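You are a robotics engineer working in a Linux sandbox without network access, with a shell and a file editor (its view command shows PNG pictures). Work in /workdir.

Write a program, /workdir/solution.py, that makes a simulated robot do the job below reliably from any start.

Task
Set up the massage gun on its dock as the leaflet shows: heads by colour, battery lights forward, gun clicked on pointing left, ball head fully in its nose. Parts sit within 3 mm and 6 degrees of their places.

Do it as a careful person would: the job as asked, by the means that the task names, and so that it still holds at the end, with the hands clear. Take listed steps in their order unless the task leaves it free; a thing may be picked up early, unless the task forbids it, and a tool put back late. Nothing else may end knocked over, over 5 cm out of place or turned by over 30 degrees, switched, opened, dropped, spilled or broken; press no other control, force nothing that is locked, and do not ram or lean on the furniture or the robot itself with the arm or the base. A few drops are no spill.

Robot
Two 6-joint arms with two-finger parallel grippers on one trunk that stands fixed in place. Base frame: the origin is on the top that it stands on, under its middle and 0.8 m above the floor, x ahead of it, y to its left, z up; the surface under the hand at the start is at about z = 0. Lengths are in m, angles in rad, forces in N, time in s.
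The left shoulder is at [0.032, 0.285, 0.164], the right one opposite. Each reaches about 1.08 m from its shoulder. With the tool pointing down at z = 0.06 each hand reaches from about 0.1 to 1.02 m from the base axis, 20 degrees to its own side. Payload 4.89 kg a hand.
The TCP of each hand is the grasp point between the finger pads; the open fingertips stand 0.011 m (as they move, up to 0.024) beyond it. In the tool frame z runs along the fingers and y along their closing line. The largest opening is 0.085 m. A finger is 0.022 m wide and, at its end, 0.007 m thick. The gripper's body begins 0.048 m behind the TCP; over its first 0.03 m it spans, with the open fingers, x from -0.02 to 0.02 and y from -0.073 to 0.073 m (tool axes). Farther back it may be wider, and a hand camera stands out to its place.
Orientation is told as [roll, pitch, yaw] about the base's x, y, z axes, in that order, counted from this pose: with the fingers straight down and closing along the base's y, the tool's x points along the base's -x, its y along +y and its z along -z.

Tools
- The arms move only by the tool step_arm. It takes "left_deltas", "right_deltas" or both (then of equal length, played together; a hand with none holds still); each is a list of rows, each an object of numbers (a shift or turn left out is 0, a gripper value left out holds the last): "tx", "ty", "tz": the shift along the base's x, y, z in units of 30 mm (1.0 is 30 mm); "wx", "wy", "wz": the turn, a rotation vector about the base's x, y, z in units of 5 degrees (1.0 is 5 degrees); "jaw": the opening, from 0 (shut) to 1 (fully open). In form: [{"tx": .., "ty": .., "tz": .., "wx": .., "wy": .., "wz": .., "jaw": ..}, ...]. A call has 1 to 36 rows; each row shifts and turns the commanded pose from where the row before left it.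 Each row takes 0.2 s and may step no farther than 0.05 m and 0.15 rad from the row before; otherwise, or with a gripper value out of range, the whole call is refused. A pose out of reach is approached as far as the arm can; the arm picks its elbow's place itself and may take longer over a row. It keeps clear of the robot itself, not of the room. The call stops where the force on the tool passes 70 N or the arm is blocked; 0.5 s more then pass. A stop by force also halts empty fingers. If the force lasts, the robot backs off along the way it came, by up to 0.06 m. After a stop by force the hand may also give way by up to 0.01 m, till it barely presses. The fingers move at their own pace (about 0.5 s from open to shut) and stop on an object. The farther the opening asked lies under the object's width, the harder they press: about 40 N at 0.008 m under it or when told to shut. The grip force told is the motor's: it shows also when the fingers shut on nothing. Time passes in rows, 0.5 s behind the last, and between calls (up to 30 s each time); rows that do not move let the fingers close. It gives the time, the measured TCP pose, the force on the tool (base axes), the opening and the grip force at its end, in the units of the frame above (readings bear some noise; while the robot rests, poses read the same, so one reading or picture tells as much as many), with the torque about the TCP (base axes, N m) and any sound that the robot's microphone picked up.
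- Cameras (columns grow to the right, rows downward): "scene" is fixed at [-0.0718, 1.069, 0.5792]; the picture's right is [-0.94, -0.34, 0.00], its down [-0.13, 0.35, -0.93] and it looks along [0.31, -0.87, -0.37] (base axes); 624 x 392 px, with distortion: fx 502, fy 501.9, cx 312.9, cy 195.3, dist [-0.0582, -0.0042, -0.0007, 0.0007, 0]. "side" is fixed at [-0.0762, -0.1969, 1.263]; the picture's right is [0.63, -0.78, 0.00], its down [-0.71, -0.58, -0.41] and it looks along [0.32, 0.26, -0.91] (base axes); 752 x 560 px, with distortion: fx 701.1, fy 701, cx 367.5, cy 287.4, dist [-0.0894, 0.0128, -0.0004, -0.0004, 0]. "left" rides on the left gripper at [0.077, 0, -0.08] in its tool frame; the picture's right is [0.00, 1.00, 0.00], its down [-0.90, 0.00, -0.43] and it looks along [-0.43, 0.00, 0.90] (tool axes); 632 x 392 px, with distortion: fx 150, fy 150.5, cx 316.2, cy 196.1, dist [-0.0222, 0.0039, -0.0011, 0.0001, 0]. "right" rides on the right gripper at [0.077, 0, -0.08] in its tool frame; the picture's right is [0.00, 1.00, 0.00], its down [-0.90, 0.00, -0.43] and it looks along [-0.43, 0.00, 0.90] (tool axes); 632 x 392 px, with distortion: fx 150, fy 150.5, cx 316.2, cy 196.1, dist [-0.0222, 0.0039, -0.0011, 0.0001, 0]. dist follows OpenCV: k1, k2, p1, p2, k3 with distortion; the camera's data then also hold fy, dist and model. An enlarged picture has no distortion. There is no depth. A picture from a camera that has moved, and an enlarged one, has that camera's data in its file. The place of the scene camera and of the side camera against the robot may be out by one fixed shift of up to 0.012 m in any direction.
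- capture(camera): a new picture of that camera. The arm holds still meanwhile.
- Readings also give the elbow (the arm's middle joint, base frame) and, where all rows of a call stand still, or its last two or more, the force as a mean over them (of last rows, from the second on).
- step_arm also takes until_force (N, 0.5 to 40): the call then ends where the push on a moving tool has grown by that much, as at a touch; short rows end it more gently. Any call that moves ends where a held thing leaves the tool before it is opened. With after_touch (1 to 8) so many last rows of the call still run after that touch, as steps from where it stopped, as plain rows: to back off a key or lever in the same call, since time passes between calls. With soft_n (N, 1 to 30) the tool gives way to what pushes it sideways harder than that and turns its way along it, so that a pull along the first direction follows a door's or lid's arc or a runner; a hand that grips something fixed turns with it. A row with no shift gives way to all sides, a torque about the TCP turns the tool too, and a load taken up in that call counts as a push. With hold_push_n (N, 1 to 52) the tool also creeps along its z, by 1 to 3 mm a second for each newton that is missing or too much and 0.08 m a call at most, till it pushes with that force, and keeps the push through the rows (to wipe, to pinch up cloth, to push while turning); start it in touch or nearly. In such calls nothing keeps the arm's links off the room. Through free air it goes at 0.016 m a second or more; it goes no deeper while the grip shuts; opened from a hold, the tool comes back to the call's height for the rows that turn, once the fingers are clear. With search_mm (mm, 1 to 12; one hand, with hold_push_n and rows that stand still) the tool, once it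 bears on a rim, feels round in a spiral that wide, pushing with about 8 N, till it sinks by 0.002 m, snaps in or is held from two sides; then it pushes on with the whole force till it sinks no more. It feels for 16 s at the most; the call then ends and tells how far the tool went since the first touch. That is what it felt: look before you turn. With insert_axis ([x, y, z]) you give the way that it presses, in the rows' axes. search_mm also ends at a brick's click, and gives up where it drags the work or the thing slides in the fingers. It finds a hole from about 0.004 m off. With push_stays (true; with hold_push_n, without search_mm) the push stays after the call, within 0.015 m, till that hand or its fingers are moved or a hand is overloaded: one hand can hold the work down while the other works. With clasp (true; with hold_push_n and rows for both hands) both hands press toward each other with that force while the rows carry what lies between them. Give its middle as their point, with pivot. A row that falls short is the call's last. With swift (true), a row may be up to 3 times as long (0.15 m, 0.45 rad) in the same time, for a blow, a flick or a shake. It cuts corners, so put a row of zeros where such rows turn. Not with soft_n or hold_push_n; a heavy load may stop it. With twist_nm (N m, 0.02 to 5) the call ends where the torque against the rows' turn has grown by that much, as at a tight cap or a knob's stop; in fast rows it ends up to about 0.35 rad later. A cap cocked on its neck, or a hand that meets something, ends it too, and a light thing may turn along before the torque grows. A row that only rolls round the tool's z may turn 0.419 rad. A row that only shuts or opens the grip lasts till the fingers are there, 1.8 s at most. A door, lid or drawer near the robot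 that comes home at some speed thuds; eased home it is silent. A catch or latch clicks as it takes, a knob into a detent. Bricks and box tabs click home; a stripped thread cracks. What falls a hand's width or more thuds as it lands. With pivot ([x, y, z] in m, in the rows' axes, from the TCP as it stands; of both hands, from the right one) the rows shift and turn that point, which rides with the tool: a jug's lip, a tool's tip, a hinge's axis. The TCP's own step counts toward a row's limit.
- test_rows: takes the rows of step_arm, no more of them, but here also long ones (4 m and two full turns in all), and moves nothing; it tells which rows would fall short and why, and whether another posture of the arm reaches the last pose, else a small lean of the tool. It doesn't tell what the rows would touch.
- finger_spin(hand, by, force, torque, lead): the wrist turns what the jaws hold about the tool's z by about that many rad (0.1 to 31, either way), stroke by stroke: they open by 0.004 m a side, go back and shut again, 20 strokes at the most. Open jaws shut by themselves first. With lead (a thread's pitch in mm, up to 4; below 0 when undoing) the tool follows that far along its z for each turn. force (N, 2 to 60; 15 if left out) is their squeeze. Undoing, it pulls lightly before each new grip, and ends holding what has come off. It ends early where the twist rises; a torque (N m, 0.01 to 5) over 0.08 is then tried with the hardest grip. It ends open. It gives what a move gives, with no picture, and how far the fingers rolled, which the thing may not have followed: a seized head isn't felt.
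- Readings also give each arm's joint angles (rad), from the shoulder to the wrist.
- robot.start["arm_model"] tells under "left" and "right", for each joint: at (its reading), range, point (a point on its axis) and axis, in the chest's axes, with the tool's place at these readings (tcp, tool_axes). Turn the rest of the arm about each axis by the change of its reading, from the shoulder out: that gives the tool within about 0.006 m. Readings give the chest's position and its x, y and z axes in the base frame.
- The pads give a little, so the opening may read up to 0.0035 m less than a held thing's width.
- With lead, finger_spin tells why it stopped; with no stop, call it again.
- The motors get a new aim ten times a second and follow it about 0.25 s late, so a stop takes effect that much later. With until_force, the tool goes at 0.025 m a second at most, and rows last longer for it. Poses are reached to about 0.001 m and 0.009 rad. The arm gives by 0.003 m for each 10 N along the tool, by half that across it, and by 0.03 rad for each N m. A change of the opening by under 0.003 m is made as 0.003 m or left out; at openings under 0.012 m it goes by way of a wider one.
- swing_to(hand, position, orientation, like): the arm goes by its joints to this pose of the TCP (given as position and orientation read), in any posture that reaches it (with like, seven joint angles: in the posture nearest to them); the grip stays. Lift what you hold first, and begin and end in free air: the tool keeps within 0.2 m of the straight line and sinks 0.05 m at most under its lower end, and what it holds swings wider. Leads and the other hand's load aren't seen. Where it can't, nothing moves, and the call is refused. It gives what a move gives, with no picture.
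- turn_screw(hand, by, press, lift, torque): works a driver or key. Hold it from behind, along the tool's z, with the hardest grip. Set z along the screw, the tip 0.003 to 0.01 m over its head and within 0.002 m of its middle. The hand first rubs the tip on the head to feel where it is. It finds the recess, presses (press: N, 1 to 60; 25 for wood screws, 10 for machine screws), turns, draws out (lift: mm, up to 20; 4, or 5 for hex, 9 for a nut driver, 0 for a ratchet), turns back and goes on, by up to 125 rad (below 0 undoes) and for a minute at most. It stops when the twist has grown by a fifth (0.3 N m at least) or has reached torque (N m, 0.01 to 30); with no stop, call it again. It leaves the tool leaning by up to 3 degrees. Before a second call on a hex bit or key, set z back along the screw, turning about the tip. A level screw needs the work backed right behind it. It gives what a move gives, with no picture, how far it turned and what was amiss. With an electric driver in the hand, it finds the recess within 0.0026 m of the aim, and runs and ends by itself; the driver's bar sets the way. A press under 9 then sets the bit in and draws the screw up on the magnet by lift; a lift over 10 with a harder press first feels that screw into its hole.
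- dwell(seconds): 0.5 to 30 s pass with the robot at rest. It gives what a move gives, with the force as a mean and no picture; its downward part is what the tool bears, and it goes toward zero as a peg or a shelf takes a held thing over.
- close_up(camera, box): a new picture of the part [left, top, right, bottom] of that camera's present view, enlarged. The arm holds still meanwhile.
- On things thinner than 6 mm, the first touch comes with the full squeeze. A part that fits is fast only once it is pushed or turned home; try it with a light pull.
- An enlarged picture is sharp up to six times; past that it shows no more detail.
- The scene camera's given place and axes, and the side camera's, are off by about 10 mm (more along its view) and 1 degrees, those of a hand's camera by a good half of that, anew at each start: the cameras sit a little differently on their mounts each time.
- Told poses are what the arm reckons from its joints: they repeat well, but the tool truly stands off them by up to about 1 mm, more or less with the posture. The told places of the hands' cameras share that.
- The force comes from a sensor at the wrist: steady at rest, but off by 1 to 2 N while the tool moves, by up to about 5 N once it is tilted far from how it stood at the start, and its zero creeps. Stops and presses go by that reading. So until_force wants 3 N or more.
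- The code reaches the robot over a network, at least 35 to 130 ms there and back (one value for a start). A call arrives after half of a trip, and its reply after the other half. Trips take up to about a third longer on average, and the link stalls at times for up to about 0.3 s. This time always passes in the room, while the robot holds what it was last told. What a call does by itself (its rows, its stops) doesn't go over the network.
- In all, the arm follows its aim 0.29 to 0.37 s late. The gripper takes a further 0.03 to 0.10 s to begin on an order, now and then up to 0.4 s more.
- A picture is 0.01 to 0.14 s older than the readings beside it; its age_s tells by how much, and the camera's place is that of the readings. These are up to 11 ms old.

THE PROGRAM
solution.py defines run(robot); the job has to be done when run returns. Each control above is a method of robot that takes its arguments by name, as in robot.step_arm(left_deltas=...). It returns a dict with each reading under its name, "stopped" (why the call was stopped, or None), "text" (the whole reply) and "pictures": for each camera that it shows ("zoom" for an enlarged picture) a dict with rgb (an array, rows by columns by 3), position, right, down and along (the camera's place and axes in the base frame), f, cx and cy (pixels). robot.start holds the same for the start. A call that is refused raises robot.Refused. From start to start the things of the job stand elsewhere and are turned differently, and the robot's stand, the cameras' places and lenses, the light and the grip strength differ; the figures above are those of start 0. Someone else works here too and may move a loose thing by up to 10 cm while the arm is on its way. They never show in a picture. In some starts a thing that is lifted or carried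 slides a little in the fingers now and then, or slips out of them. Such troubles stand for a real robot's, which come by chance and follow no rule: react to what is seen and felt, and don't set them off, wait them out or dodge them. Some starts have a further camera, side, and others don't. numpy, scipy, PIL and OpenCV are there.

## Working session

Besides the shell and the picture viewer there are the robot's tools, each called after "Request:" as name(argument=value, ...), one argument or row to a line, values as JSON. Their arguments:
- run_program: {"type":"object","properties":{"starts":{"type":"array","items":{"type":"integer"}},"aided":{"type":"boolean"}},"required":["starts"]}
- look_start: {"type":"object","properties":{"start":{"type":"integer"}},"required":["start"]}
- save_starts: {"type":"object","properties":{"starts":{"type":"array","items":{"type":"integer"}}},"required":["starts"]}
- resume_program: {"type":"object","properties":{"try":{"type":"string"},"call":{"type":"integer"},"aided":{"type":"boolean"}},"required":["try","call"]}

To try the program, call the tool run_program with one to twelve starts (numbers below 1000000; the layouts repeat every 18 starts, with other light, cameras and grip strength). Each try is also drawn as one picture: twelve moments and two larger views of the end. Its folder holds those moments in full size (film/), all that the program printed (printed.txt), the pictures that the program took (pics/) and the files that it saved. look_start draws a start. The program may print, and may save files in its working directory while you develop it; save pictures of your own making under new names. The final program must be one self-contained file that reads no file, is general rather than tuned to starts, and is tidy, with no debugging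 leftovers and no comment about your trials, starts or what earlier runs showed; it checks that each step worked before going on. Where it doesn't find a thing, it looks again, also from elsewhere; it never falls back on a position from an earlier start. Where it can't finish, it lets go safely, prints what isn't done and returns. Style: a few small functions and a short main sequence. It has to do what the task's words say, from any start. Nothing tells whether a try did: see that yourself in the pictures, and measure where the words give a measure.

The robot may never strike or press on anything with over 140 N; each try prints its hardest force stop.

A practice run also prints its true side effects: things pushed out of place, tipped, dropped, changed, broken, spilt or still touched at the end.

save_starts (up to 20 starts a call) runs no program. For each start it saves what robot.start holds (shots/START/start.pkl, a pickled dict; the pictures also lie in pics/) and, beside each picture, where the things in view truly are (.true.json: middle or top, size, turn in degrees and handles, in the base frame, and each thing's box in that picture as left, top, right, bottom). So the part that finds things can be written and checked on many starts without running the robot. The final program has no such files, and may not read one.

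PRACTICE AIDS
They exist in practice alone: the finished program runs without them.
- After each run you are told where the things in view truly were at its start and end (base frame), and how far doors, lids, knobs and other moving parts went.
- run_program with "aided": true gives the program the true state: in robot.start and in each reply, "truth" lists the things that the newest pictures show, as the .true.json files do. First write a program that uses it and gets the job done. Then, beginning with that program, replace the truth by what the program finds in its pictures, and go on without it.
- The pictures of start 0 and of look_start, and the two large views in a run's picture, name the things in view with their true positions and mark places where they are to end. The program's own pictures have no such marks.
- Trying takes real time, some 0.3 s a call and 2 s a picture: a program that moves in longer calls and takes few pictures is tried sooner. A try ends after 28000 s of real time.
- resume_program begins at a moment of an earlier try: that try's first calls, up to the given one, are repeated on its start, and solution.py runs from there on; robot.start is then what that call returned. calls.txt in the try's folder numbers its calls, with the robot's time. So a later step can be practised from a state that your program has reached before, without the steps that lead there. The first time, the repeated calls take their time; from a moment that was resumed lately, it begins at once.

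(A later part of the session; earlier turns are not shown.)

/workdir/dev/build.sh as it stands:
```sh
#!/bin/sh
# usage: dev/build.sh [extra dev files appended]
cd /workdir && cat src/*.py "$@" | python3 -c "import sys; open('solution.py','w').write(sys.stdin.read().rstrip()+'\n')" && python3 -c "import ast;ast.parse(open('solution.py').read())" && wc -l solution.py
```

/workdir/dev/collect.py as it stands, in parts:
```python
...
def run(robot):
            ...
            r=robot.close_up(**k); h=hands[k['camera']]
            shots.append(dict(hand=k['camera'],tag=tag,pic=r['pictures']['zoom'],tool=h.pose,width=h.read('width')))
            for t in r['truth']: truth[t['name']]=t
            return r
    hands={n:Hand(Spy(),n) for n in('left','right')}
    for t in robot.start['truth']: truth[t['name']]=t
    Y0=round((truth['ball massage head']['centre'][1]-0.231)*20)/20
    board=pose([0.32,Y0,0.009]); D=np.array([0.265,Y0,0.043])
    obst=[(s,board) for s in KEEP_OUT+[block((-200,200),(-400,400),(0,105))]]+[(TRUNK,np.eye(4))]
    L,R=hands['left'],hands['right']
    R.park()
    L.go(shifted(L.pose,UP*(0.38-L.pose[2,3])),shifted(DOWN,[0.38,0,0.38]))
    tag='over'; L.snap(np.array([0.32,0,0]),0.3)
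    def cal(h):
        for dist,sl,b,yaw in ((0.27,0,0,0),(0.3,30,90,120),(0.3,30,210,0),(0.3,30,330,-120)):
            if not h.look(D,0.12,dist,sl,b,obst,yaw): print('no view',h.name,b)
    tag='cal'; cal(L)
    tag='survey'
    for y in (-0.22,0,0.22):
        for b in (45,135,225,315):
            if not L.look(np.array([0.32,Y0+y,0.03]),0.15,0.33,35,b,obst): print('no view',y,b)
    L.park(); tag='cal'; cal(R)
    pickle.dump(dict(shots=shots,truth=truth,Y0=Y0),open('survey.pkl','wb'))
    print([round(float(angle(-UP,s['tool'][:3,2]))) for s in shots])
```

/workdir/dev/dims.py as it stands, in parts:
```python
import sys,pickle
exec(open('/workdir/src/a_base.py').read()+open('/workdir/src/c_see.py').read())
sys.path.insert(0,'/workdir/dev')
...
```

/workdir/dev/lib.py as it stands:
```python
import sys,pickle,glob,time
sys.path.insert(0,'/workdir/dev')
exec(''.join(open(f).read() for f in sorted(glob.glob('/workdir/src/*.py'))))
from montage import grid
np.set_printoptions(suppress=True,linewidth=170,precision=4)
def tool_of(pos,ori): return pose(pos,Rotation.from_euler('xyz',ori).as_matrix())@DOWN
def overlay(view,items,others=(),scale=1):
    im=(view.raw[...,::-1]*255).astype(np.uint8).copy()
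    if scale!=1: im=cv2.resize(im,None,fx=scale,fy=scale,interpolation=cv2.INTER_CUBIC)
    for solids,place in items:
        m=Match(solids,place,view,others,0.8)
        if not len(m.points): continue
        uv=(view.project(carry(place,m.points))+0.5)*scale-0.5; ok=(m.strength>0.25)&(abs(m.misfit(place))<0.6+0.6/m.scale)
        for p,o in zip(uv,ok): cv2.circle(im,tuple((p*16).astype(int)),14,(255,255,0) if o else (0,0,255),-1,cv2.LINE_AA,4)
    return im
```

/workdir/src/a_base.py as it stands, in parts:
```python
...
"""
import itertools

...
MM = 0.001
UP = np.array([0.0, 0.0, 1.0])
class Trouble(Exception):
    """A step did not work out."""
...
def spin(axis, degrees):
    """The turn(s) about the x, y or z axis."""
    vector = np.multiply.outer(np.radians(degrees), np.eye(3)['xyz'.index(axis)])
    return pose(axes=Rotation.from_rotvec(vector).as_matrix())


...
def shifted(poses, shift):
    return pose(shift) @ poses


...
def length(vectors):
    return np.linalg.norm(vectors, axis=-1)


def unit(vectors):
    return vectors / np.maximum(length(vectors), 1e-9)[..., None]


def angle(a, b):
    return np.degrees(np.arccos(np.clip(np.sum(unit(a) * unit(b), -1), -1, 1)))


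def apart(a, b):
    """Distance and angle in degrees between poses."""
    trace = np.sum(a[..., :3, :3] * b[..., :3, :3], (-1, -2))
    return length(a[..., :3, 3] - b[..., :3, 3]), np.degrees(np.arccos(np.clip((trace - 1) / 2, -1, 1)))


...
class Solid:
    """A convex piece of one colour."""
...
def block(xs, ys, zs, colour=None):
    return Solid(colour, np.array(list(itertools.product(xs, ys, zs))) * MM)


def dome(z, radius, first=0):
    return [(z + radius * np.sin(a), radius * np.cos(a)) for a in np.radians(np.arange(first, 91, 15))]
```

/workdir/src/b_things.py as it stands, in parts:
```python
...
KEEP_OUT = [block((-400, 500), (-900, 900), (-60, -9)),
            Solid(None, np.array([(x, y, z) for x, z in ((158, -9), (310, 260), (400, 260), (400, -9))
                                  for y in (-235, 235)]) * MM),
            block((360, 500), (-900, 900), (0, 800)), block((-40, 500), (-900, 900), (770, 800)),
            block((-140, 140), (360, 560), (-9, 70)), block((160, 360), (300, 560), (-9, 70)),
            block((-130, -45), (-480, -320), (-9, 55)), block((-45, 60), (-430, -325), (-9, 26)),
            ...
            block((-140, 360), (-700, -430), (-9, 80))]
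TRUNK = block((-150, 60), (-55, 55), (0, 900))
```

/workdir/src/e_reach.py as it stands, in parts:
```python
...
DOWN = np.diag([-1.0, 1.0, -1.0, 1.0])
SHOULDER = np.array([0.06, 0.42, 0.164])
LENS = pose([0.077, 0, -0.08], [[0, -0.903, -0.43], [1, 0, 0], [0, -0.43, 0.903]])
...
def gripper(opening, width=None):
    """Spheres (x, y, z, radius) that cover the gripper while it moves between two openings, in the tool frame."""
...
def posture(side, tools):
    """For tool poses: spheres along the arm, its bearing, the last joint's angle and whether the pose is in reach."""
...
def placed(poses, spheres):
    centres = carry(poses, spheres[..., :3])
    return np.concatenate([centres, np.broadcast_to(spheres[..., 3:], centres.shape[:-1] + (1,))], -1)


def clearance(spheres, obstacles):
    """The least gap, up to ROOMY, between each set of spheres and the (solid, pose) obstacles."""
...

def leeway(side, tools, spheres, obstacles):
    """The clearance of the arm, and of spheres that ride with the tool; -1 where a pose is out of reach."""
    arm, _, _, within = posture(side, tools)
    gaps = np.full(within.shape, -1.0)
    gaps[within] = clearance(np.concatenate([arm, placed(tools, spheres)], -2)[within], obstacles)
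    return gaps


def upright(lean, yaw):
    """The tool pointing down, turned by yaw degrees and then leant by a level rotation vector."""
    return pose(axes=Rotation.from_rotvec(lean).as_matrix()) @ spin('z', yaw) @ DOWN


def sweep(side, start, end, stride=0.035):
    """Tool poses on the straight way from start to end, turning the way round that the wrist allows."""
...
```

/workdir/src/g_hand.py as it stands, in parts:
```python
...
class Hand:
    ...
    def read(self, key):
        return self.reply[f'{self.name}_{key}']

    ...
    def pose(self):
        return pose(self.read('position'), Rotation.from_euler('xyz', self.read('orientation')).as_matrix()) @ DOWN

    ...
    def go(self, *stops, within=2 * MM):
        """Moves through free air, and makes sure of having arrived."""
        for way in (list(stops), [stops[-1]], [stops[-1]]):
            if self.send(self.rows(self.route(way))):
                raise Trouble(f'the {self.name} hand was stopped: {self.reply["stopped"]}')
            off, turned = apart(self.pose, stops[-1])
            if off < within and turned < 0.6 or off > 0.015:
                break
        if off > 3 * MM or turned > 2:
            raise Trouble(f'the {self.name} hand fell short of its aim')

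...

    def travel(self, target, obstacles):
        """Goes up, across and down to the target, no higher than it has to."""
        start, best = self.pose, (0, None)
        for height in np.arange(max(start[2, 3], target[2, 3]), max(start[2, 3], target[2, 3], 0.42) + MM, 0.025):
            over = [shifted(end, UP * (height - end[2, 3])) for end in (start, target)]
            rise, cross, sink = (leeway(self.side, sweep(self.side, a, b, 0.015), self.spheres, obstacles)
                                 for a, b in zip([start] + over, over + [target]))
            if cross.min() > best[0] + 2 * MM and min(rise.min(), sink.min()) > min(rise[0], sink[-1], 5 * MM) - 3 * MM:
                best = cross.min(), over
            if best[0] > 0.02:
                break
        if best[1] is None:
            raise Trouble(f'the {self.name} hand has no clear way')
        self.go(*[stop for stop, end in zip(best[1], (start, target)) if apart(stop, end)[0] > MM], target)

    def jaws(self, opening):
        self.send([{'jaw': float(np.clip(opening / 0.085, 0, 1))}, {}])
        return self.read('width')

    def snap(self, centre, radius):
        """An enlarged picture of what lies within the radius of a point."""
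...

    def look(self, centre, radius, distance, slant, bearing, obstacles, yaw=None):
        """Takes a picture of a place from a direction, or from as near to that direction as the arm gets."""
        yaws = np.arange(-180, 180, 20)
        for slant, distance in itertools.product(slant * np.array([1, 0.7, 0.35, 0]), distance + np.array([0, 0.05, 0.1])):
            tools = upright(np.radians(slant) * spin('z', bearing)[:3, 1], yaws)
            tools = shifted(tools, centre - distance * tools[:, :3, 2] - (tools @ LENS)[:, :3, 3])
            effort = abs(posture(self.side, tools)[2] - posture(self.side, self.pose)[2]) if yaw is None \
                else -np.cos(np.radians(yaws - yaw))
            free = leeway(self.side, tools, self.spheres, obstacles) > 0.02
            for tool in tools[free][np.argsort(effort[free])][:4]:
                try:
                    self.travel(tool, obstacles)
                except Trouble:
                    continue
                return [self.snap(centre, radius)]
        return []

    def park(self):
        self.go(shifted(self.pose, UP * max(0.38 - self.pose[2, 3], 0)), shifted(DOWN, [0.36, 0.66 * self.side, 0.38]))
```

Request:
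run_program(
  starts=[4],
  aided=true,
)

```text
start 4: the program ran to its end; ended at 132 s after 902 calls; force stops 0; side effects: none; picture: runs/014_start4/film.png
truly, at the start (base frame, m): flat massage head middle [0.395, -0.028, 0.037], turned -90.0 degrees; bullet massage head middle [0.395, 0.138, 0.047], turned -90.0 degrees; fork massage head middle [0.395, -0.138, 0.047], turned -90.0 degrees; wedge massage head middle [0.395, 0.082, 0.046], turned -90.0 degrees; cushion massage head middle [0.395, -0.083, 0.041], turned -90.0 degrees; spiked massage head middle [0.395, 0.027, 0.041], turned -90.0 degrees; battery pack middle [0.448, 0.267, 0.059], turned -1.0 degrees; ball massage head middle [0.25, 0.231, 0.029], turned -90.0 degrees; massage gun middle [0.278, -0.232, 0.053], turned 0.0 degrees; mat spray trigger middle [0.41, -0.369, 0.18], turned to -0.0 degrees (shut 0.0, open 20.0); foam roller middle [0.58, -0.41, 0.165], turned 0.0 degrees; mat spray middle [0.44, -0.365, 0.112], turned 8.0 degrees; massage gun leaflet middle [0.568, 0.0, 0.133], turned -90.0 degrees; sponge middle [0.325, -0.375, 0.016]; add key middle [0.231, -0.355, 0.059], slid to -0.0 (shut 0.0, open 0.002); start key middle [0.231, -0.395, 0.059], slid to -0.0 (shut 0.0, open 0.002)
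truly, at the end (base frame, m): flat massage head middle [0.395, -0.028, 0.037], turned -90.0 degrees; bullet massage head middle [0.395, 0.138, 0.047], turned -90.0 degrees; fork massage head middle [0.395, -0.138, 0.047], turned -90.0 degrees; wedge massage head middle [0.395, 0.082, 0.046], turned -90.0 degrees; cushion massage head middle [0.395, -0.083, 0.041], turned -90.0 degrees; spiked massage head middle [0.395, 0.027, 0.041], turned -90.0 degrees; battery pack middle [0.448, 0.267, 0.059], turned -1.0 degrees; ball massage head middle [0.25, 0.231, 0.029], turned -90.0 degrees; massage gun middle [0.278, -0.232, 0.053], turned 0.0 degrees; massage gun leaflet middle [0.568, 0.0, 0.133], turned -90.0 degrees; massage gun work board middle [0.32, 0.0, 0.016], turned -90.0 degrees; charging dock middle [0.265, 0.0, 0.026], turned -90.0 degrees; mat spray trigger middle [0.41, -0.369, 0.18], turned to -0.0 degrees (shut 0.0, open 20.0); stretch strap middle [0.381, -0.549, 0.019], its own corners [[0.218, -0.515, 0.002], [0.411, -0.57, 0.001], [0.411, -0.57, 0.041], [0.218, -0.475, 0.002]], 21% lying open; resistance band middle [0.327, -0.704, 0.002], its own corners [[0.198, -0.785, 0.0], [0.39, -0.745, 0.004], [0.384, -0.627, 0.003], [0.191, -0.667, 0.0]], 29% lying open; massage ball middle [0.532, -0.622, 0.038], turned 0.0 degrees
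truly, parts that move: mat spray trigger turns from 0 (shut) to 20 (open) degrees: -0 at the start, -0 to -0 on the way, -0 at the end; add key slides from 0 (shut) to 2 (open) mm: -0 at the start, -0 to -0 on the way, -0 at the end; start key slides from 0 (shut) to 2 (open) mm: -0 at the start, -0 to -0 on the way, -0 at the end
900 172.47475457191467
```

```bash
cd /workdir && cat > /tmp/t.py <<'E'
exec(open('/workdir/dev/lib.py').read())
import re,collections
start,out=pickle.load(open('/workdir/runs/014_start4/probe.pkl','rb'))
c=collections.Counter(re.sub(r'[-\d.]+','#',t)[:260] for w,t in out)
for k,v in c.most_common(7): print(v,k)
print([t for w,t in out if 'short' in t][3])
E
python3 /tmp/t.py
```

```text
478 every row is in reach
73 left hand would fall short: row #, # (row #: the arm would meet the other arm; short by # m and # rad; no clear posture reaches the last pose from here)
62 left hand would fall short: row #, #, # (row #: the arm would meet the other arm; short by # m and # rad; no clear posture reaches the last pose from here)
45 left hand would fall short: row # (row #: the arm would meet the robot's body; short by # m and # rad; no clear posture reaches the last pose from here; it does with the tool turned by [#, #, #] rad about the base axes)
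32 left hand would fall short: row # (row #: joint # at its end (# is at the shoulder); short by # m and # rad; no clear posture reaches the last pose from here; it does with the tool turned by [#, #, #] rad about the base axes)
31 left hand would fall short: row #, # (row #: joint # at its end (# is at the shoulder); short by # m and # rad; no clear posture reaches the last pose from here)
29 left hand would fall short: row #, # (row #: the arm would meet the other arm; short by # m and # rad; no clear posture reaches the last pose from here; it does with the tool turned by [#, #, #] rad about the base axes)
left hand would fall short: row 6 (row 6: the arm would meet the robot's body; short by 0.053 m and 0.297 rad; no clear posture reaches the last pose from here; it does with the tool turned by [0.227, 0.122, 0.052] rad about the base axes)
```

```bash
cd /workdir && cat > /tmp/t.py <<'E'
exec(open('/workdir/dev/lib.py').read())
import re,collections
start,out=pickle.load(open('/workdir/runs/014_start4/probe.pkl','rb'))
R=shifted(DOWN,[0.36,-0.66,0.38]); other=np.vstack([posture(-1,R)[0],placed(R,gripper(0.085))])
def gap(a,b): return (length(a[:,None,:3]-b[None,:,:3])-a[:,None,3]-b[None,:,3]).min()
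rows=[]
for way,t in out:
    m=re.search(r'\(row (\d+): ([^;]*);',t); first=int(m.group(1))-1 if m else 99
    for k,T in enumerate(way[:first+1]):
        sp,b,ro,w=posture(1,T); why=m.group(2)[:40] if k==first else 'ok'
        W=T[:3,3]-0.242*T[:3,2]; hand=placed(T,gripper(0.085)); allsp=np.vstack([sp,hand])
        base=np.array([[0.06,0.42,z,0.07] for z in (0.05,0.1,0.164,0.2)])
        rows.append((why,w,length(W[:2]-SHOULDER[:2]),length(sp[9,:3]-SHOULDER),gap(allsp,other),clearance(allsp,[(TRUNK,np.eye(4))]),gap(np.vstack([sp[12:],hand]),np.vstack([sp[:5],base])),gap(np.vstack([sp[22:],hand]),sp[5:10]),W,ro,angle(-UP,T[:3,2])))
c=collections.Counter((r[0],bool(r[1])) for r in rows)
for k in sorted(c): print(k,c[k])
for why in sorted({r[0] for r in rows}):
    A=np.array([r[2:8] for r in rows if r[0]==why and r[1]],float)
    if len(A): print(why,'span reach other trunk self fore\n',np.percentile(A,[0,2,50,98,100] ,axis=0).round(3))
A=np.array([r[2:8] for r in rows if r[0]=='ok' and not r[1]],float);print('ok but not within',np.percentile(A,[0,10,50,90,100] ,axis=0).round(3))
E
python3 /tmp/t.py
```

```text
('joint 3 at its end (1 is at the shoulder', False) 93
('joint 6 at its end (1 is at the shoulder', False) 1
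('ok', False) 168
('ok', True) 4467
("the arm can't take that pose from this p", False) 11
('the arm is stretched', False) 1
('the arm would meet the other arm', False) 16
('the arm would meet the other arm', True) 203
("the arm would meet the robot's body", False) 81
("the arm would meet the robot's body", True) 16
ok span reach other trunk self fore
 [[ 0.222  0.201 -0.017 -0.087 -0.007 -0.035]
 [ 0.258  0.252  0.031 -0.015  0.083  0.037]
 [ 0.449  0.485  0.287  0.03   0.253  0.08 ]
 [ 0.792  0.747  0.426  0.03   0.272  0.099]
 [ 0.893  0.8    0.476  0.03   0.282  0.113]]
the arm would meet the other arm span reach other trunk self fore
 [[ 0.503  0.441 -0.076 -0.084  0.24  -0.013]
 [ 0.542  0.478 -0.063 -0.049  0.25   0.018]
 [ 0.696  0.651 -0.015  0.027  0.271  0.075]
 [ 0.836  0.779  0.04   0.03   0.281  0.102]
 [ 0.867  0.791  0.049  0.03   0.282  0.108]]
the arm would meet the robot's body span reach other trunk self fore
 [[ 0.218  0.217  0.016 -0.1   -0.032  0.009]
 [ 0.222  0.221  0.026 -0.099 -0.026  0.011]
 [ 0.29   0.319  0.282  0.027  0.008  0.053]
 [ 0.644  0.551  0.44   0.03   0.269  0.094]
 [ 0.67   0.568  0.442  0.03   0.272  0.096]]
ok but not within [[ 0.137  0.149  0.007 -0.036  0.013 -0.009]
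 [ 0.17   0.169  0.106 -0.006  0.03   0.054]
 [ 0.22   0.27   0.367  0.03   0.067  0.082]
 [ 0.83   0.811  0.433  0.03   0.27   0.101]
 [ 0.913  0.821  0.469  0.03   0.273  0.114]]
```

```bash
cd /workdir && python3 - <<'E'
s=open('/workdir/src/b_things.py').read()
s=s.replace('''            Solid(None, np.array([(x, y, z) for x, z in ((158, -9), (310, 260), (400, 260), (400, -9))
                                  for y in (-235, 235)]) * MM),
''','''            prism([(158, -9), (310, 260), (400, 260), (400, -9)], 235),
''').replace("TRUNK = block((-150, 60), (-55, 55), (0, 900))","MAST = prism([(-200, 0), (55, 0), (55, 200), (-30, 900), (-200, 900)], 50)")
open('/workdir/src/b_things.py','w').write(s)
s=open('/workdir/src/a_base.py').read()
s=s.replace('''def dome(''','''def prism(profile, half_width):
    return Solid(None, np.array([(x, y, z) for x, z in profile for y in (-half_width, half_width)]) * MM)


def dome(''')
open('/workdir/src/a_base.py','w').write(s)
s=open('/workdir/src/e_reach.py').read()
old=s[s.index("def leeway("):s.index("def upright(")]
s=s.replace(old,'''def parking(side):
    return shifted(DOWN, [0.36, 0.66 * side, 0.38])


@functools.cache
def fixtures(side):
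    """The mast and the other arm at its parking place, as obstacles."""
    spheres = np.vstack([posture(-side, parking(-side))[0], placed(parking(-side), gripper(0.085))])
    rays = unit(np.array([ray for ray in itertools.product((-1, 0, 1), repeat=3) if any(ray)]))
    skins = spheres[:, None, :3] + (spheres[:, None, 3:] + 0.045) * rays
    return [(solid, pose()) for solid in [MAST] + [Solid(None, np.vstack(skin)) for skin in np.split(skins, [5, 15])]]


def leeway(side, tools, spheres, obstacles):
    """The clearance of the arm, and of spheres that ride with the tool; -1 where a pose is out of reach."""
    arm, _, _, within = posture(side, tools)
    spheres = np.concatenate([arm, placed(tools, spheres)], -2)
    upper_arm = length(spheres[..., 12::2, None, :3] - arm[..., None, :5, :3]) - spheres[..., 12::2, None, 3]
    within &= upper_arm.min((-1, -2)) > 0.1
    gaps = np.full(within.shape, -1.0)
    if within.any():
        gaps[within] = clearance(spheres[within], obstacles + fixtures(side))
    return gaps


''')
open('/workdir/src/e_reach.py','w').write(s)
s=open('/workdir/src/a_base.py').read()
s=s.replace("import itertools","import functools\nimport itertools")
open('/workdir/src/a_base.py','w').write(s)
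s=open('/workdir/src/g_hand.py').read()
old=s[s.index("    def look("):]
s=s.replace(old,'''    def look(self, centre, radius, distance, slant, bearing, obstacles, yaw=None):
        """Takes a picture of a place from a direction, or from as near to that direction as the arm gets."""
        grid = itertools.product((slant, 0.7 * slant, 0.3 * slant), (0, -25, 25, -50, 50), (0, 0.06), range(-180, 180, 30))
        slants, turns, extra, yaws = np.array(list(grid)).T
        tools = upright(np.radians(slants)[:, None] * spin('z', bearing + turns)[:, :3, 1], yaws)
        tools = shifted(tools, centre - (distance + extra)[:, None] * tools[:, :3, 2] - (tools @ LENS)[:, :3, 3])
        twist = abs(posture(self.side, tools)[2] - posture(self.side, self.pose)[2]) if yaw is None \\
            else -8 * np.cos(np.radians(yaws - yaw))
        cost = angle(tools[:, :3, 2], tools[0, :3, 2]) + 100 * extra + 3 * twist
        free = leeway(self.side, tools, self.spheres, obstacles) > 0.02
        for tool in tools[free][np.argsort(cost[free])][:20]:
            if way := self.way(tool, obstacles):
                self.go(*way, within=0.01)
                return [self.snap(centre, radius)]
        return []

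    def park(self, obstacles):
        self.travel(parking(self.side), obstacles)


''')
old=s[s.index("    def travel("):s.index("    def jaws(")]
s=s.replace(old,'''    def way(self, target, obstacles):
        """The stops of a clear way up, across and down to the target, no higher than it has to be; or None."""
        start, best, widest = self.pose, None, 0
        low = max(start[2, 3], target[2, 3])
        for height, detour in itertools.product(np.arange(low, max(low, 0.42) + MM, 0.025), (0, 1)):
            stops = [start] + [shifted(end, UP * (height - end[2, 3])) for end in (start, target)] + [target]
            if detour:
                middle = sweep(self.side, *stops[1:3])
                stops.insert(2, pose([0.38, 0.1 * self.side, height], middle[len(middle) // 2, :3, :3]))
            rise, *cross, sink = (leeway(self.side, sweep(self.side, a, b, 0.015), self.spheres, obstacles)
                                  for a, b in itertools.pairwise(stops))
            gap = np.concatenate(cross).min() - 0.008 * detour
            if gap > widest + 2 * MM and min(rise.min(), sink.min()) > min(max(rise[0], -0.01), sink[-1], 5 * MM) - 3 * MM:
                best, widest = [b for a, b in itertools.pairwise(stops) if sum(apart(a, b)) > MM] or [target], gap
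            if widest > 0.02:
                break
        return best

    def travel(self, target, obstacles):
        way = self.way(target, obstacles)
        if not way:
            raise Trouble(f'the {self.name} hand has no clear way')
        self.go(*way)

''')
s=s.replace("if off < within and turned < 0.6 or off > 0.015:","if off < within and turned < 300 * within or off > 0.015:").replace("if off > 3 * MM or turned > 2:","if off > within + 2 * MM or turned > 300 * within + 1.5:")
open('/workdir/src/g_hand.py','w').write(s)
s=open('/workdir/dev/collect.py').read()
s=s.replace("+[(TRUNK,np.eye(4))]","").replace("    R.park()\n","    R.go(shifted(R.pose,UP*(0.38-R.pose[2,3])),parking(-1))\n")
s=s[:s.index("    tag='cal'; cal(L)")]+'''    for h in (L,R):
        tag='cal'; cal(h); tag='survey'
        for y,b in ((0,45),(0,135),(0.22,180),(0.22,90),(0.22,0),(0.22,270)):
            if not h.look(np.array([0.32,Y0+y*h.side,0.03]),0.15,0.32,35,b*h.side,obst): print('no view',y,b)
        if h is L: h.park(obst)
'''+s[s.index("    pickle.dump"):]
open('/workdir/dev/collect.py','w').write(s)
E
cat > dev/mock.py <<'E'
class Mock:
    """kinematic stand-in for the robot"""
    class Refused(Exception): pass
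    def __init__(s,n):
        import json
        s.start=pickle.load(open(f'/workdir/shots/{n}/start.pkl','rb')); th={}
        for f in glob.glob(f'/workdir/shots/{n}/pics/*.true.json'):
            for t in json.load(open(f))['things']: th[t['name']]=t
        s.start['truth']=list(th.values()); s.r=dict(s.start); s.clock=0
    def step_arm(s,left_deltas=(),right_deltas=(),**k):
        for h,rows in(('left',left_deltas),('right',right_deltas)):
            T=tool_of(s.r[h+'_position'],s.r[h+'_orientation']); s.r=dict(s.r); assert len(rows)<=36
            for row in rows:
                d=np.array([row.get(k,0) for k in('tx','ty','tz')])*0.03; w=np.radians([row.get(k,0)*5 for k in('wx','wy','wz')])
                assert length(d)<=0.05 and length(w)<=0.15,(d,w)
                T=pose(T[:3,3]+d,Rotation.from_rotvec(w).as_matrix()@T[:3,:3]); s.clock+=0.2
                if 'jaw' in row: s.r[h+'_width']=row['jaw']*0.085
            s.r[h+'_position']=T[:3,3].tolist(); s.r[h+'_orientation']=Rotation.from_matrix((T@DOWN)[:3,:3]).as_euler('xyz').tolist()
        s.clock+=0.5
        return s.r
    def close_up(s,camera,box):
        C=tool_of(s.r[camera+'_position'],s.r[camera+'_orientation'])@LENS; k=632/(box[2]-box[0])
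        return dict(truth=[],pictures=dict(zoom=dict(rgb=np.zeros((389,632,3),np.uint8),position=C[:3,3],right=C[:3,0],down=C[:3,1],along=C[:3,2],f=150*k,cx=(316-box[0])*k,cy=(196-box[1])*k)))
E
cat > /tmp/t.py <<'E'
exec(open('/workdir/dev/lib.py').read()+open('/workdir/dev/mock.py').read()+open('/workdir/dev/collect.py').read())
import os; os.chdir('/tmp')
for n in (0,4,2,3,6):
    t=time.time(); m=Mock(n); run(m); print(n,m.clock,time.time()-t)
import re
start,out=pickle.load(open('/workdir/runs/014_start4/probe.pkl','rb')); import collections; c=collections.Counter()
for way,t in out:
    m=re.search(r'\(row (\d+): ([^;]*);',t); first=int(m.group(1))-1 if m else 99
    g=leeway(1,way,gripper(0.085),[])
    for k in range(min(first+1,len(way))): c[m.group(2)[:40] if k==first else 'ok',bool(g[k]>0)]+=1
print(c)
E
python3 /tmp/t.py
```

```text
Traceback (most recent call last):
  File "/tmp/t.py", line 4, in <module>
    t=time.time(); m=Mock(n); run(m); print(n,m.clock,time.time()-t)
                              ~~~^^^
  File "<string>", line 66, in run
  File "<string>", line 597, in park
  File "<string>", line 563, in travel
Trouble: the left hand has no clear way
```

```bash
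cd /workdir && cat > /tmp/t.py <<'E'
exec(open('/workdir/dev/lib.py').read())
board=pose([0.32,0.05,0.009]); obst=[(s,board) for s in KEEP_OUT]
for side in (1,-1):
    a=parking(side); b=shifted(DOWN,[0.38,0.1*side,0.38]); P=sweep(side,a,b)
    print(leeway(side,P,gripper(0.085),obst).round(3)); sp,be,ro,w=posture(side,P); print(w,length(P[:,:2,3]*[1,side]-SHOULDER[:2]).round(2))
    print([clearance(np.vstack([sp[0],placed(a,gripper(.085))]),[o]).round(3) for o in obst])
print(sp[0].round(2))
E
python3 /tmp/t.py
```

```text
[0.025 0.025 0.025 0.029 0.03  0.03  0.03  0.03  0.03  0.03  0.03  0.03  0.03  0.03  0.03  0.03  0.03 ]
[ True  True  True  True  True  True  True  True  True  True  True  True  True  True  True  True  True] [0.37 0.35 0.33 0.32 0.32 0.31 0.31 0.31 0.32 0.32 0.34 0.35 0.37 0.39 0.41 0.43 0.45]
[np.float64(0.03), np.float64(0.03), np.float64(0.03), np.float64(0.03), np.float64(0.025), np.float64(0.03), np.float64(0.03), np.float64(0.03), np.float64(0.03), np.float64(0.03), np.float64(0.03)]
[0.015 0.015 0.015 0.015 0.015 0.015 0.022 0.029 0.03  0.03  0.03  0.03  0.03  0.03  0.03  0.03  0.03 ]
[ True  True  True  True  True  True  True  True  True  True  True  True  True  True  True  True  True] [0.37 0.35 0.33 0.32 0.32 0.31 0.31 0.31 0.32 0.32 0.34 0.35 0.37 0.39 0.41 0.43 0.45]
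[np.float64(0.03), np.float64(0.03), np.float64(0.03), np.float64(0.03), np.float64(0.03), np.float64(0.03), np.float64(0.03), np.float64(0.03), np.float64(0.03), np.float64(0.03), np.float64(0.015)]
[[ 0.17 -0.34  0.16  0.06]
 [ 0.15 -0.31  0.26  0.06]
 [ 0.13 -0.28  0.36  0.06]
 [ 0.11 -0.25  0.46  0.06]
 [ 0.09 -0.22  0.56  0.06]
 [-0.02 -0.3   0.56  0.05]
 [ 0.03 -0.38  0.58  0.05]
 [ 0.09 -0.46  0.59  0.05]
 [ 0.14 -0.54  0.61  0.05]
 [ 0.19 -0.62  0.62  0.05]
 [ 0.19 -0.62  0.62  0.05]
 [ 0.22 -0.6   0.62  0.05]
 [ 0.25 -0.58  0.62  0.05]
 [ 0.28 -0.56  0.62  0.05]
 [ 0.31 -0.54  0.62  0.05]
 [ 0.3  -0.53  0.62  0.05]
 [ 0.31 -0.56  0.62  0.05]
 [ 0.33 -0.58  0.62  0.05]
 [ 0.35 -0.6   0.62  0.05]
 [ 0.36 -0.63  0.62  0.05]
 [ 0.36 -0.63  0.64  0.04]
 [ 0.36 -0.63  0.6   0.04]
 [ 0.36 -0.63  0.57  0.04]
 [ 0.36 -0.63  0.53  0.04]
 [ 0.36 -0.63  0.5   0.04]]
```

```bash
cd /workdir && sed -i 's/\[0.36, 0.66 \* side, 0.38\]/[0.46, 0.63 * side, 0.41]/; s/gaps\[within\] = clearance(spheres\[within\], obstacles/gaps[within] = clearance(spheres[within][:, 1:], obstacles/' src/e_reach.py && cat > /tmp/t.py <<'E'
exec(open('/workdir/dev/lib.py').read()+open('/workdir/dev/mock.py').read()+open('/workdir/dev/collect.py').read())
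import os; os.chdir('/tmp')
for n in (0,4,2,3,6):
    t=time.time(); m=Mock(n); run(m); print(n,m.clock,time.time()-t)
import re
start,out=pickle.load(open('/workdir/runs/014_start4/probe.pkl','rb')); import collections; c=collections.Counter()
for way,t in out:
    m=re.search(r'\(row (\d+): ([^;]*);',t); first=int(m.group(1))-1 if m else 99
    g=leeway(1,way,gripper(0.085),[])
    for k in range(min(first+1,len(way))): c[m.group(2)[:40] if k==first else 'ok',bool(g[k]>0)]+=1
print(c)
E
python3 /tmp/t.py
```

```text
[0, 0, 30, 21, 30, 35, 35, 35, 35, 35, 35, 0, 21, 30, 30, 35, 35, 35, 35, 35, 35]
0 102.20000000000081 0.9139304161071777
[0, 0, 30, 21, 30, 35, 35, 35, 35, 35, 35, 0, 30, 30, 30, 35, 35, 35, 35, 35, 35]
4 107.20000000000088 0.904775857925415
[0, 0, 30, 21, 30, 35, 35, 35, 35, 35, 35, 0, 30, 30, 30, 35, 35, 35, 35, 35, 35]
2 98.30000000000076 0.8514955043792725
[0, 0, 30, 21, 30, 35, 35, 35, 35, 35, 35, 0, 21, 30, 30, 35, 24, 35, 35, 35, 35]
3 107.30000000000088 0.9892714023590088
[0, 0, 30, 9, 30, 35, 35, 35, 35, 35, 35, 0, 30, 21, 30, 35, 24, 35, 35, 35, 35]
6 112.70000000000095 1.1408910751342773
Counter({('ok', True): 4313, ('ok', False): 322, ('the arm would meet the other arm', False): 204, ("the arm would meet the robot's body", False): 93, ('joint 3 at its end (1 is at the shoulder', False): 93, ('the arm would meet the other arm', True): 15, ("the arm can't take that pose from this p", False): 11, ("the arm would meet the robot's body", True): 4, ('the arm is stretched', False): 1, ('joint 6 at its end (1 is at the shoulder', False): 1})
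```

```bash
cd /workdir
sed -i '$ d' dev/collect.py; dev/build.sh dev/collect.py
```

```text
628 solution.py
```

Request:
run_program(
  starts=[110,113,114,117,119,123],
  aided=true,
)

```text
start 110: the program ran to its end; ended at 92 s after 38 calls; force stops 0; side effects: none; picture: runs/015_start110/film.png
truly, at the start (base frame, m): flat massage head middle [0.433, -0.072, 0.033], turned -92.0 degrees; bullet massage head middle [0.431, 0.113, 0.043], turned 87.0 degrees; fork massage head middle [0.395, -0.188, 0.047], turned -90.0 degrees; wedge massage head middle [0.395, 0.032, 0.046], turned -90.0 degrees; cushion massage head middle [0.395, -0.133, 0.041], turned -90.0 degrees; spiked massage head middle [0.395, -0.023, 0.041], turned -90.0 degrees; battery pack middle [0.313, 0.245, 0.059], turned -107.0 degrees; ball massage head middle [0.25, 0.181, 0.029], turned -90.0 degrees; massage gun middle [0.319, -0.31, 0.032], turned 13.0 degrees; mat spray trigger middle [0.41, -0.419, 0.18], turned to -0.0 degrees (shut 0.0, open 20.0); foam roller middle [0.58, -0.46, 0.165], turned 0.0 degrees; mat spray middle [0.44, -0.415, 0.112], turned 8.0 degrees; massage gun leaflet middle [0.568, -0.05, 0.133], turned -90.0 degrees; sponge middle [0.325, -0.425, 0.016]; add key middle [0.231, -0.405, 0.059], slid to -0.0 (shut 0.0, open 0.002); start key middle [0.231, -0.445, 0.059], slid to -0.0 (shut 0.0, open 0.002)
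truly, at the end (base frame, m): flat massage head middle [0.433, -0.072, 0.033], turned -92.0 degrees; bullet massage head middle [0.431, 0.113, 0.043], turned 87.0 degrees; fork massage head middle [0.395, -0.188, 0.047], turned -90.0 degrees; wedge massage head middle [0.395, 0.032, 0.046], turned -90.0 degrees; cushion massage head middle [0.395, -0.133, 0.041], turned -90.0 degrees; spiked massage head middle [0.395, -0.023, 0.041], turned -90.0 degrees; battery pack middle [0.313, 0.245, 0.059], turned -107.0 degrees; ball massage head middle [0.25, 0.181, 0.029], turned -90.0 degrees; massage gun middle [0.319, -0.31, 0.032], turned 13.0 degrees; charging dock middle [0.265, -0.05, 0.026], turned -90.0 degrees; add key middle [0.231, -0.405, 0.059], slid to -0.0 (shut 0.0, open 0.002); massage gun work board middle [0.32, -0.05, 0.016], turned -90.0 degrees; start key middle [0.231, -0.445, 0.059], slid to -0.0 (shut 0.0, open 0.002); hold timer middle [0.225, -0.445, 0.029], turned -90.0 degrees; mat spray trigger middle [0.41, -0.419, 0.18], turned to -0.0 degrees (shut 0.0, open 20.0); clear key middle [0.231, -0.485, 0.059], slid to -0.0 (shut 0.0, open 0.002)
truly, parts that move: mat spray trigger turns from 0 (shut) to 20 (open) degrees: -0 at the start, -0 to -0 on the way, -0 at the end; add key slides from 0 (shut) to 2 (open) mm: -0 at the start, -0 to -0 on the way, -0 at the end; start key slides from 0 (shut) to 2 (open) mm: -0 at the start, -0 to -0 on the way, -0 at the end; clear key slides from 0 (shut) to 2 (open) mm: -0 at the start, -0 to -0 on the way, -0 at the end
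no view 0.22 90
no view 0.22 0
no view 0.22 270

start 113: the program ran to its end; ended at 119 s after 46 calls; force stops 0; side effects: none; picture: runs/015_start113/film.png
truly, at the start (base frame, m): flat massage head middle [0.395, -0.128, 0.037], turned -90.0 degrees; bullet massage head middle [0.334, 0.089, 0.021], turned -117.0 degrees; fork massage head middle [0.395, -0.238, 0.047], turned -90.0 degrees; wedge massage head middle [0.431, 0.025, 0.042], turned -103.0 degrees; cushion massage head middle [0.395, -0.183, 0.041], turned -90.0 degrees; spiked massage head middle [0.395, -0.073, 0.041], turned -90.0 degrees; battery pack middle [0.331, 0.128, 0.059], turned 151.0 degrees; ball massage head middle [0.25, 0.131, 0.029], turned -90.0 degrees; massage gun middle [0.328, -0.36, 0.032], turned 13.0 degrees; mat spray trigger middle [0.41, -0.469, 0.18], turned to -0.0 degrees (shut 0.0, open 20.0); foam roller middle [0.58, -0.51, 0.165], turned 0.0 degrees; massage gun leaflet middle [0.567, -0.104, 0.133], turned -90.0 degrees; mat spray middle [0.44, -0.465, 0.112], turned 8.0 degrees; sponge middle [0.325, -0.475, 0.016]; start key middle [0.231, -0.495, 0.059], slid to -0.0 (shut 0.0, open 0.002); clear key middle [0.231, -0.535, 0.059], slid to -0.0 (shut 0.0, open 0.002)
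truly, at the end (base frame, m): flat massage head middle [0.395, -0.128, 0.037], turned -90.0 degrees; bullet massage head middle [0.334, 0.089, 0.021], turned -117.0 degrees; fork massage head middle [0.395, -0.238, 0.047], turned -90.0 degrees; wedge massage head middle [0.431, 0.025, 0.042], turned -103.0 degrees; cushion massage head middle [0.395, -0.183, 0.041], turned -90.0 degrees; spiked massage head middle [0.395, -0.073, 0.041], turned -90.0 degrees; battery pack middle [0.331, 0.128, 0.059], turned 151.0 degrees; ball massage head middle [0.25, 0.131, 0.029], turned -90.0 degrees; massage gun middle [0.328, -0.36, 0.032], turned 13.0 degrees; charging dock middle [0.265, -0.1, 0.026], turned -90.0 degrees; massage gun work board middle [0.32, -0.1, 0.016], turned -90.0 degrees; massage gun leaflet middle [0.567, -0.104, 0.133], turned -90.0 degrees; add key middle [0.231, -0.455, 0.059], slid to -0.0 (shut 0.0, open 0.002); mat spray trigger middle [0.41, -0.469, 0.18], turned to -0.0 degrees (shut 0.0, open 20.0); start key middle [0.231, -0.495, 0.059], slid to -0.0 (shut 0.0, open 0.002); sponge middle [0.325, -0.475, 0.016]
truly, parts that move: mat spray trigger turns from 0 (shut) to 20 (open) degrees: -0 at the start, -0 to -0 on the way, -0 at the end; start key slides from 0 (shut) to 2 (open) mm: -0 at the start, -0 to -0 on the way, -0 at the end; clear key slides from 0 (shut) to 2 (open) mm: -0 at the start, -0 to -0 on the way, -0 at the end; add key slides from 0 (shut) to 2 (open) mm: -0 at the start, -0 to -0 on the way, -0 at the end

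start 114: the program ran to its end; ended at 94 s after 36 calls; force stops 0; side effects: none; picture: runs/015_start114/film.png
truly, at the start (base frame, m): flat massage head middle [0.395, -0.178, 0.037], turned -90.0 degrees; bullet massage head middle [0.35, 0.056, 0.021], turned 45.0 degrees; fork massage head middle [0.328, -0.317, 0.043], turned 154.0 degrees; wedge massage head middle [0.442, -0.019, 0.042], turned 6.0 degrees; cushion massage head middle [0.361, -0.253, 0.037], turned -160.0 degrees; spiked massage head middle [0.395, -0.123, 0.041], turned -90.0 degrees; battery pack middle [0.452, 0.116, 0.059], turned -33.0 degrees; ball massage head middle [0.25, 0.081, 0.029], turned -90.0 degrees; massage gun middle [0.278, -0.382, 0.053], turned 0.0 degrees; mat spray trigger middle [0.41, -0.519, 0.18], turned to -0.0 degrees (shut 0.0, open 20.0); massage gun leaflet middle [0.568, -0.15, 0.133], turned -90.0 degrees; mat spray middle [0.44, -0.515, 0.112], turned 8.0 degrees; foam roller middle [0.58, -0.56, 0.165], turned 0.0 degrees; add key middle [0.231, -0.505, 0.059], slid to -0.0 (shut 0.0, open 0.002); start key middle [0.231, -0.545, 0.059], slid to -0.0 (shut 0.0, open 0.002); sponge middle [0.325, -0.525, 0.016]
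truly, at the end (base frame, m): flat massage head middle [0.395, -0.178, 0.037], turned -90.0 degrees; bullet massage head middle [0.35, 0.056, 0.021], turned 45.0 degrees; fork massage head middle [0.328, -0.317, 0.043], turned 154.0 degrees; wedge massage head middle [0.442, -0.019, 0.042], turned 6.0 degrees; cushion massage head middle [0.361, -0.253, 0.037], turned -160.0 degrees; spiked massage head middle [0.395, -0.123, 0.041], turned -90.0 degrees; battery pack middle [0.452, 0.116, 0.059], turned -33.0 degrees; ball massage head middle [0.25, 0.081, 0.029], turned -90.0 degrees; massage gun middle [0.278, -0.382, 0.053], turned 0.0 degrees; charging dock middle [0.265, -0.15, 0.026], turned -90.0 degrees; massage gun work board middle [0.32, -0.15, 0.016], turned -90.0 degrees; massage gun leaflet middle [0.568, -0.15, 0.133], turned -90.0 degrees; mat spray trigger middle [0.41, -0.519, 0.18], turned to -0.0 degrees (shut 0.0, open 20.0); add key middle [0.231, -0.505, 0.059], slid to -0.0 (shut 0.0, open 0.002); mat spray middle [0.44, -0.515, 0.112], turned 8.0 degrees; sponge middle [0.325, -0.525, 0.016]
truly, parts that move: mat spray trigger turns from 0 (shut) to 20 (open) degrees: -0 at the start, -0 to -0 on the way, -0 at the end; add key slides from 0 (shut) to 2 (open) mm: -0 at the start, -0 to -0 on the way, -0 at the end; start key slides from 0 (shut) to 2 (open) mm: -0 at the start, -0 to -0 on the way, -0 at the end
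no view 0.22 180
no view 0.22 90
no view 0.22 0
no view 0.22 270

start 117: the program ran to its end; ended at 91 s after 38 calls; force stops 0; side effects: none; picture: runs/015_start117/film.png
truly, at the start (base frame, m): flat massage head middle [0.395, -0.078, 0.037], turned -90.0 degrees; bullet massage head middle [0.352, 0.121, 0.043], turned -159.0 degrees; fork massage head middle [0.366, -0.19, 0.046], turned -90.0 degrees; wedge massage head middle [0.362, 0.065, 0.042], turned -5.0 degrees; cushion massage head middle [0.424, -0.145, 0.041], turned 8.0 degrees; spiked massage head middle [0.395, -0.023, 0.041], turned -90.0 degrees; battery pack middle [0.343, 0.275, 0.053], turned -100.0 degrees; ball massage head middle [0.25, 0.181, 0.029], turned -90.0 degrees; massage gun middle [0.352, -0.307, 0.032], turned -128.0 degrees; mat spray trigger middle [0.41, -0.419, 0.18], turned to -0.0 degrees (shut 0.0, open 20.0); foam roller middle [0.58, -0.46, 0.165], turned 0.0 degrees; mat spray middle [0.44, -0.415, 0.112], turned 8.0 degrees; massage gun leaflet middle [0.568, -0.05, 0.133], turned -90.0 degrees; sponge middle [0.325, -0.425, 0.016]; add key middle [0.231, -0.405, 0.059], slid to -0.0 (shut 0.0, open 0.002); start key middle [0.231, -0.445, 0.059], slid to -0.0 (shut 0.0, open 0.002)
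truly, at the end (base frame, m): flat massage head middle [0.395, -0.078, 0.037], turned -90.0 degrees; bullet massage head middle [0.352, 0.121, 0.043], turned -159.0 degrees; fork massage head middle [0.366, -0.19, 0.046], turned -90.0 degrees; wedge massage head middle [0.362, 0.065, 0.042], turned -5.0 degrees; cushion massage head middle [0.424, -0.145, 0.041], turned 8.0 degrees; spiked massage head middle [0.395, -0.023, 0.041], turned -90.0 degrees; battery pack middle [0.343, 0.275, 0.053], turned -100.0 degrees; ball massage head middle [0.25, 0.181, 0.029], turned -90.0 degrees; massage gun middle [0.352, -0.307, 0.032], turned -128.0 degrees; charging dock middle [0.265, -0.05, 0.026], turned -90.0 degrees; add key middle [0.231, -0.405, 0.059], slid to -0.0 (shut 0.0, open 0.002); massage gun work board middle [0.32, -0.05, 0.016], turned -90.0 degrees; start key middle [0.231, -0.445, 0.059], slid to -0.0 (shut 0.0, open 0.002); hold timer middle [0.225, -0.445, 0.029], turned -90.0 degrees; mat spray trigger middle [0.41, -0.419, 0.18], turned to -0.0 degrees (shut 0.0, open 20.0); clear key middle [0.231, -0.485, 0.059], slid to -0.0 (shut 0.0, open 0.002)
truly, parts that move: mat spray trigger turns from 0 (shut) to 20 (open) degrees: -0 at the start, -0 to -0 on the way, -0 at the end; add key slides from 0 (shut) to 2 (open) mm: -0 at the start, -0 to -0 on the way, -0 at the end; start key slides from 0 (shut) to 2 (open) mm: -0 at the start, -0 to -0 on the way, -0 at the end; clear key slides from 0 (shut) to 2 (open) mm: -0 at the start, -0 to -0 on the way, -0 at the end
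no view 0.22 90
no view 0.22 0
no view 0.22 270

start 119: the program ran to its end; ended at 91 s after 38 calls; force stops 0; side effects: none; picture: runs/015_start119/film.png
truly, at the start (base frame, m): flat massage head middle [0.395, -0.078, 0.037], turned -90.0 degrees; bullet massage head middle [0.424, 0.105, 0.047], turned -114.0 degrees; fork massage head middle [0.395, -0.188, 0.047], turned -90.0 degrees; wedge massage head middle [0.395, 0.032, 0.046], turned -90.0 degrees; cushion massage head middle [0.395, -0.133, 0.041], turned -90.0 degrees; spiked massage head middle [0.395, -0.023, 0.041], turned -90.0 degrees; battery pack middle [0.425, 0.198, 0.059], turned 114.0 degrees; ball massage head middle [0.25, 0.181, 0.029], turned -90.0 degrees; massage gun middle [0.251, -0.274, 0.032], turned 176.0 degrees; mat spray trigger middle [0.41, -0.419, 0.18], turned to -0.0 degrees (shut 0.0, open 20.0); mat spray middle [0.44, -0.415, 0.112], turned 8.0 degrees; foam roller middle [0.58, -0.46, 0.165], turned 0.0 degrees; massage gun leaflet middle [0.568, -0.05, 0.133], turned -90.0 degrees; sponge middle [0.325, -0.425, 0.016]; add key middle [0.231, -0.405, 0.059], slid to -0.0 (shut 0.0, open 0.002); start key middle [0.231, -0.445, 0.059], slid to -0.0 (shut 0.0, open 0.002)
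truly, at the end (base frame, m): flat massage head middle [0.395, -0.078, 0.037], turned -90.0 degrees; bullet massage head middle [0.424, 0.105, 0.047], turned -114.0 degrees; fork massage head middle [0.395, -0.188, 0.047], turned -90.0 degrees; wedge massage head middle [0.395, 0.032, 0.046], turned -90.0 degrees; cushion massage head middle [0.395, -0.133, 0.041], turned -90.0 degrees; spiked massage head middle [0.395, -0.023, 0.041], turned -90.0 degrees; battery pack middle [0.425, 0.198, 0.059], turned 114.0 degrees; ball massage head middle [0.25, 0.181, 0.029], turned -90.0 degrees; massage gun middle [0.251, -0.274, 0.032], turned 176.0 degrees; charging dock middle [0.265, -0.05, 0.026], turned -90.0 degrees; add key middle [0.231, -0.405, 0.059], slid to -0.0 (shut 0.0, open 0.002); massage gun work board middle [0.32, -0.05, 0.016], turned -90.0 degrees; start key middle [0.231, -0.445, 0.059], slid to -0.0 (shut 0.0, open 0.002); hold timer middle [0.225, -0.445, 0.029], turned -90.0 degrees; mat spray trigger middle [0.41, -0.419, 0.18], turned to -0.0 degrees (shut 0.0, open 20.0); clear key middle [0.231, -0.485, 0.059], slid to -0.0 (shut 0.0, open 0.002)
truly, parts that move: mat spray trigger turns from 0 (shut) to 20 (open) degrees: -0 at the start, -0 to -0 on the way, -0 at the end; add key slides from 0 (shut) to 2 (open) mm: -0 at the start, -0 to -0 on the way, -0 at the end; start key slides from 0 (shut) to 2 (open) mm: -0 at the start, -0 to -0 on the way, -0 at the end; clear key slides from 0 (shut) to 2 (open) mm: -0 at the start, -0 to -0 on the way, -0 at the end
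no view 0.22 90
no view 0.22 0
no view 0.22 270

start 123: the program ran to its end; ended at 94 s after 38 calls; force stops 0; side effects: none; picture: runs/015_start123/film.png
truly, at the start (base frame, m): flat massage head middle [0.395, -0.078, 0.037], turned -90.0 degrees; bullet massage head middle [0.431, 0.085, 0.043], turned -75.0 degrees; fork massage head middle [0.395, -0.188, 0.047], turned -90.0 degrees; wedge massage head middle [0.453, 0.039, 0.033], turned -12.0 degrees; cushion massage head middle [0.438, -0.132, 0.037], turned -8.0 degrees; spiked massage head middle [0.395, -0.023, 0.041], turned -90.0 degrees; battery pack middle [0.402, 0.211, 0.059], turned -18.0 degrees; ball massage head middle [0.25, 0.181, 0.029], turned -94.0 degrees; massage gun middle [0.278, -0.282, 0.053], turned 0.0 degrees; foam roller middle [0.58, -0.46, 0.165], turned 0.0 degrees; mat spray trigger middle [0.41, -0.419, 0.18], turned to -0.0 degrees (shut 0.0, open 20.0); massage gun leaflet middle [0.568, -0.05, 0.133], turned -90.0 degrees; mat spray middle [0.44, -0.415, 0.112], turned 8.0 degrees; massage gun work board middle [0.32, -0.05, 0.016], turned -90.0 degrees; yoga block middle [0.572, 0.388, 0.038], turned 84.0 degrees; massage ball middle [0.532, -0.608, 0.038], turned 0.0 degrees
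truly, at the end (base frame, m): flat massage head middle [0.395, -0.078, 0.037], turned -90.0 degrees; bullet massage head middle [0.431, 0.085, 0.043], turned -75.0 degrees; fork massage head middle [0.395, -0.188, 0.047], turned -90.0 degrees; wedge massage head middle [0.453, 0.039, 0.033], turned -12.0 degrees; cushion massage head middle [0.438, -0.132, 0.037], turned -8.0 degrees; spiked massage head middle [0.395, -0.023, 0.041], turned -90.0 degrees; battery pack middle [0.402, 0.211, 0.059], turned -18.0 degrees; ball massage head middle [0.25, 0.181, 0.029], turned -94.0 degrees; massage gun middle [0.278, -0.282, 0.053], turned 0.0 degrees; charging dock middle [0.265, -0.05, 0.026], turned -90.0 degrees; add key middle [0.231, -0.405, 0.059], slid to -0.0 (shut 0.0, open 0.002); massage gun work board middle [0.32, -0.05, 0.016], turned -90.0 degrees; start key middle [0.231, -0.445, 0.059], slid to -0.0 (shut 0.0, open 0.002); hold timer middle [0.225, -0.445, 0.029], turned -90.0 degrees; mat spray trigger middle [0.41, -0.419, 0.18], turned to -0.0 degrees (shut 0.0, open 20.0); clear key middle [0.231, -0.485, 0.059], slid to -0.0 (shut 0.0, open 0.002)
truly, parts that move: mat spray trigger turns from 0 (shut) to 20 (open) degrees: -0 at the start, -0 to -0 on the way, -0 at the end; add key slides from 0 (shut) to 2 (open) mm: -0 at the start, -0 to -0 on the way, -0 at the end; start key slides from 0 (shut) to 2 (open) mm: -0 at the start, -0 to -0 on the way, -0 at the end; clear key slides from 0 (shut) to 2 (open) mm: -0 at the start, -0 to -0 on the way, -0 at the end
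no view 0.22 90
no view 0.22 0
no view 0.22 270
```

```bash
ls /workdir/runs | tail -6
```

```text
015_start110
015_start113
015_start114
015_start117
015_start119
015_start123
```

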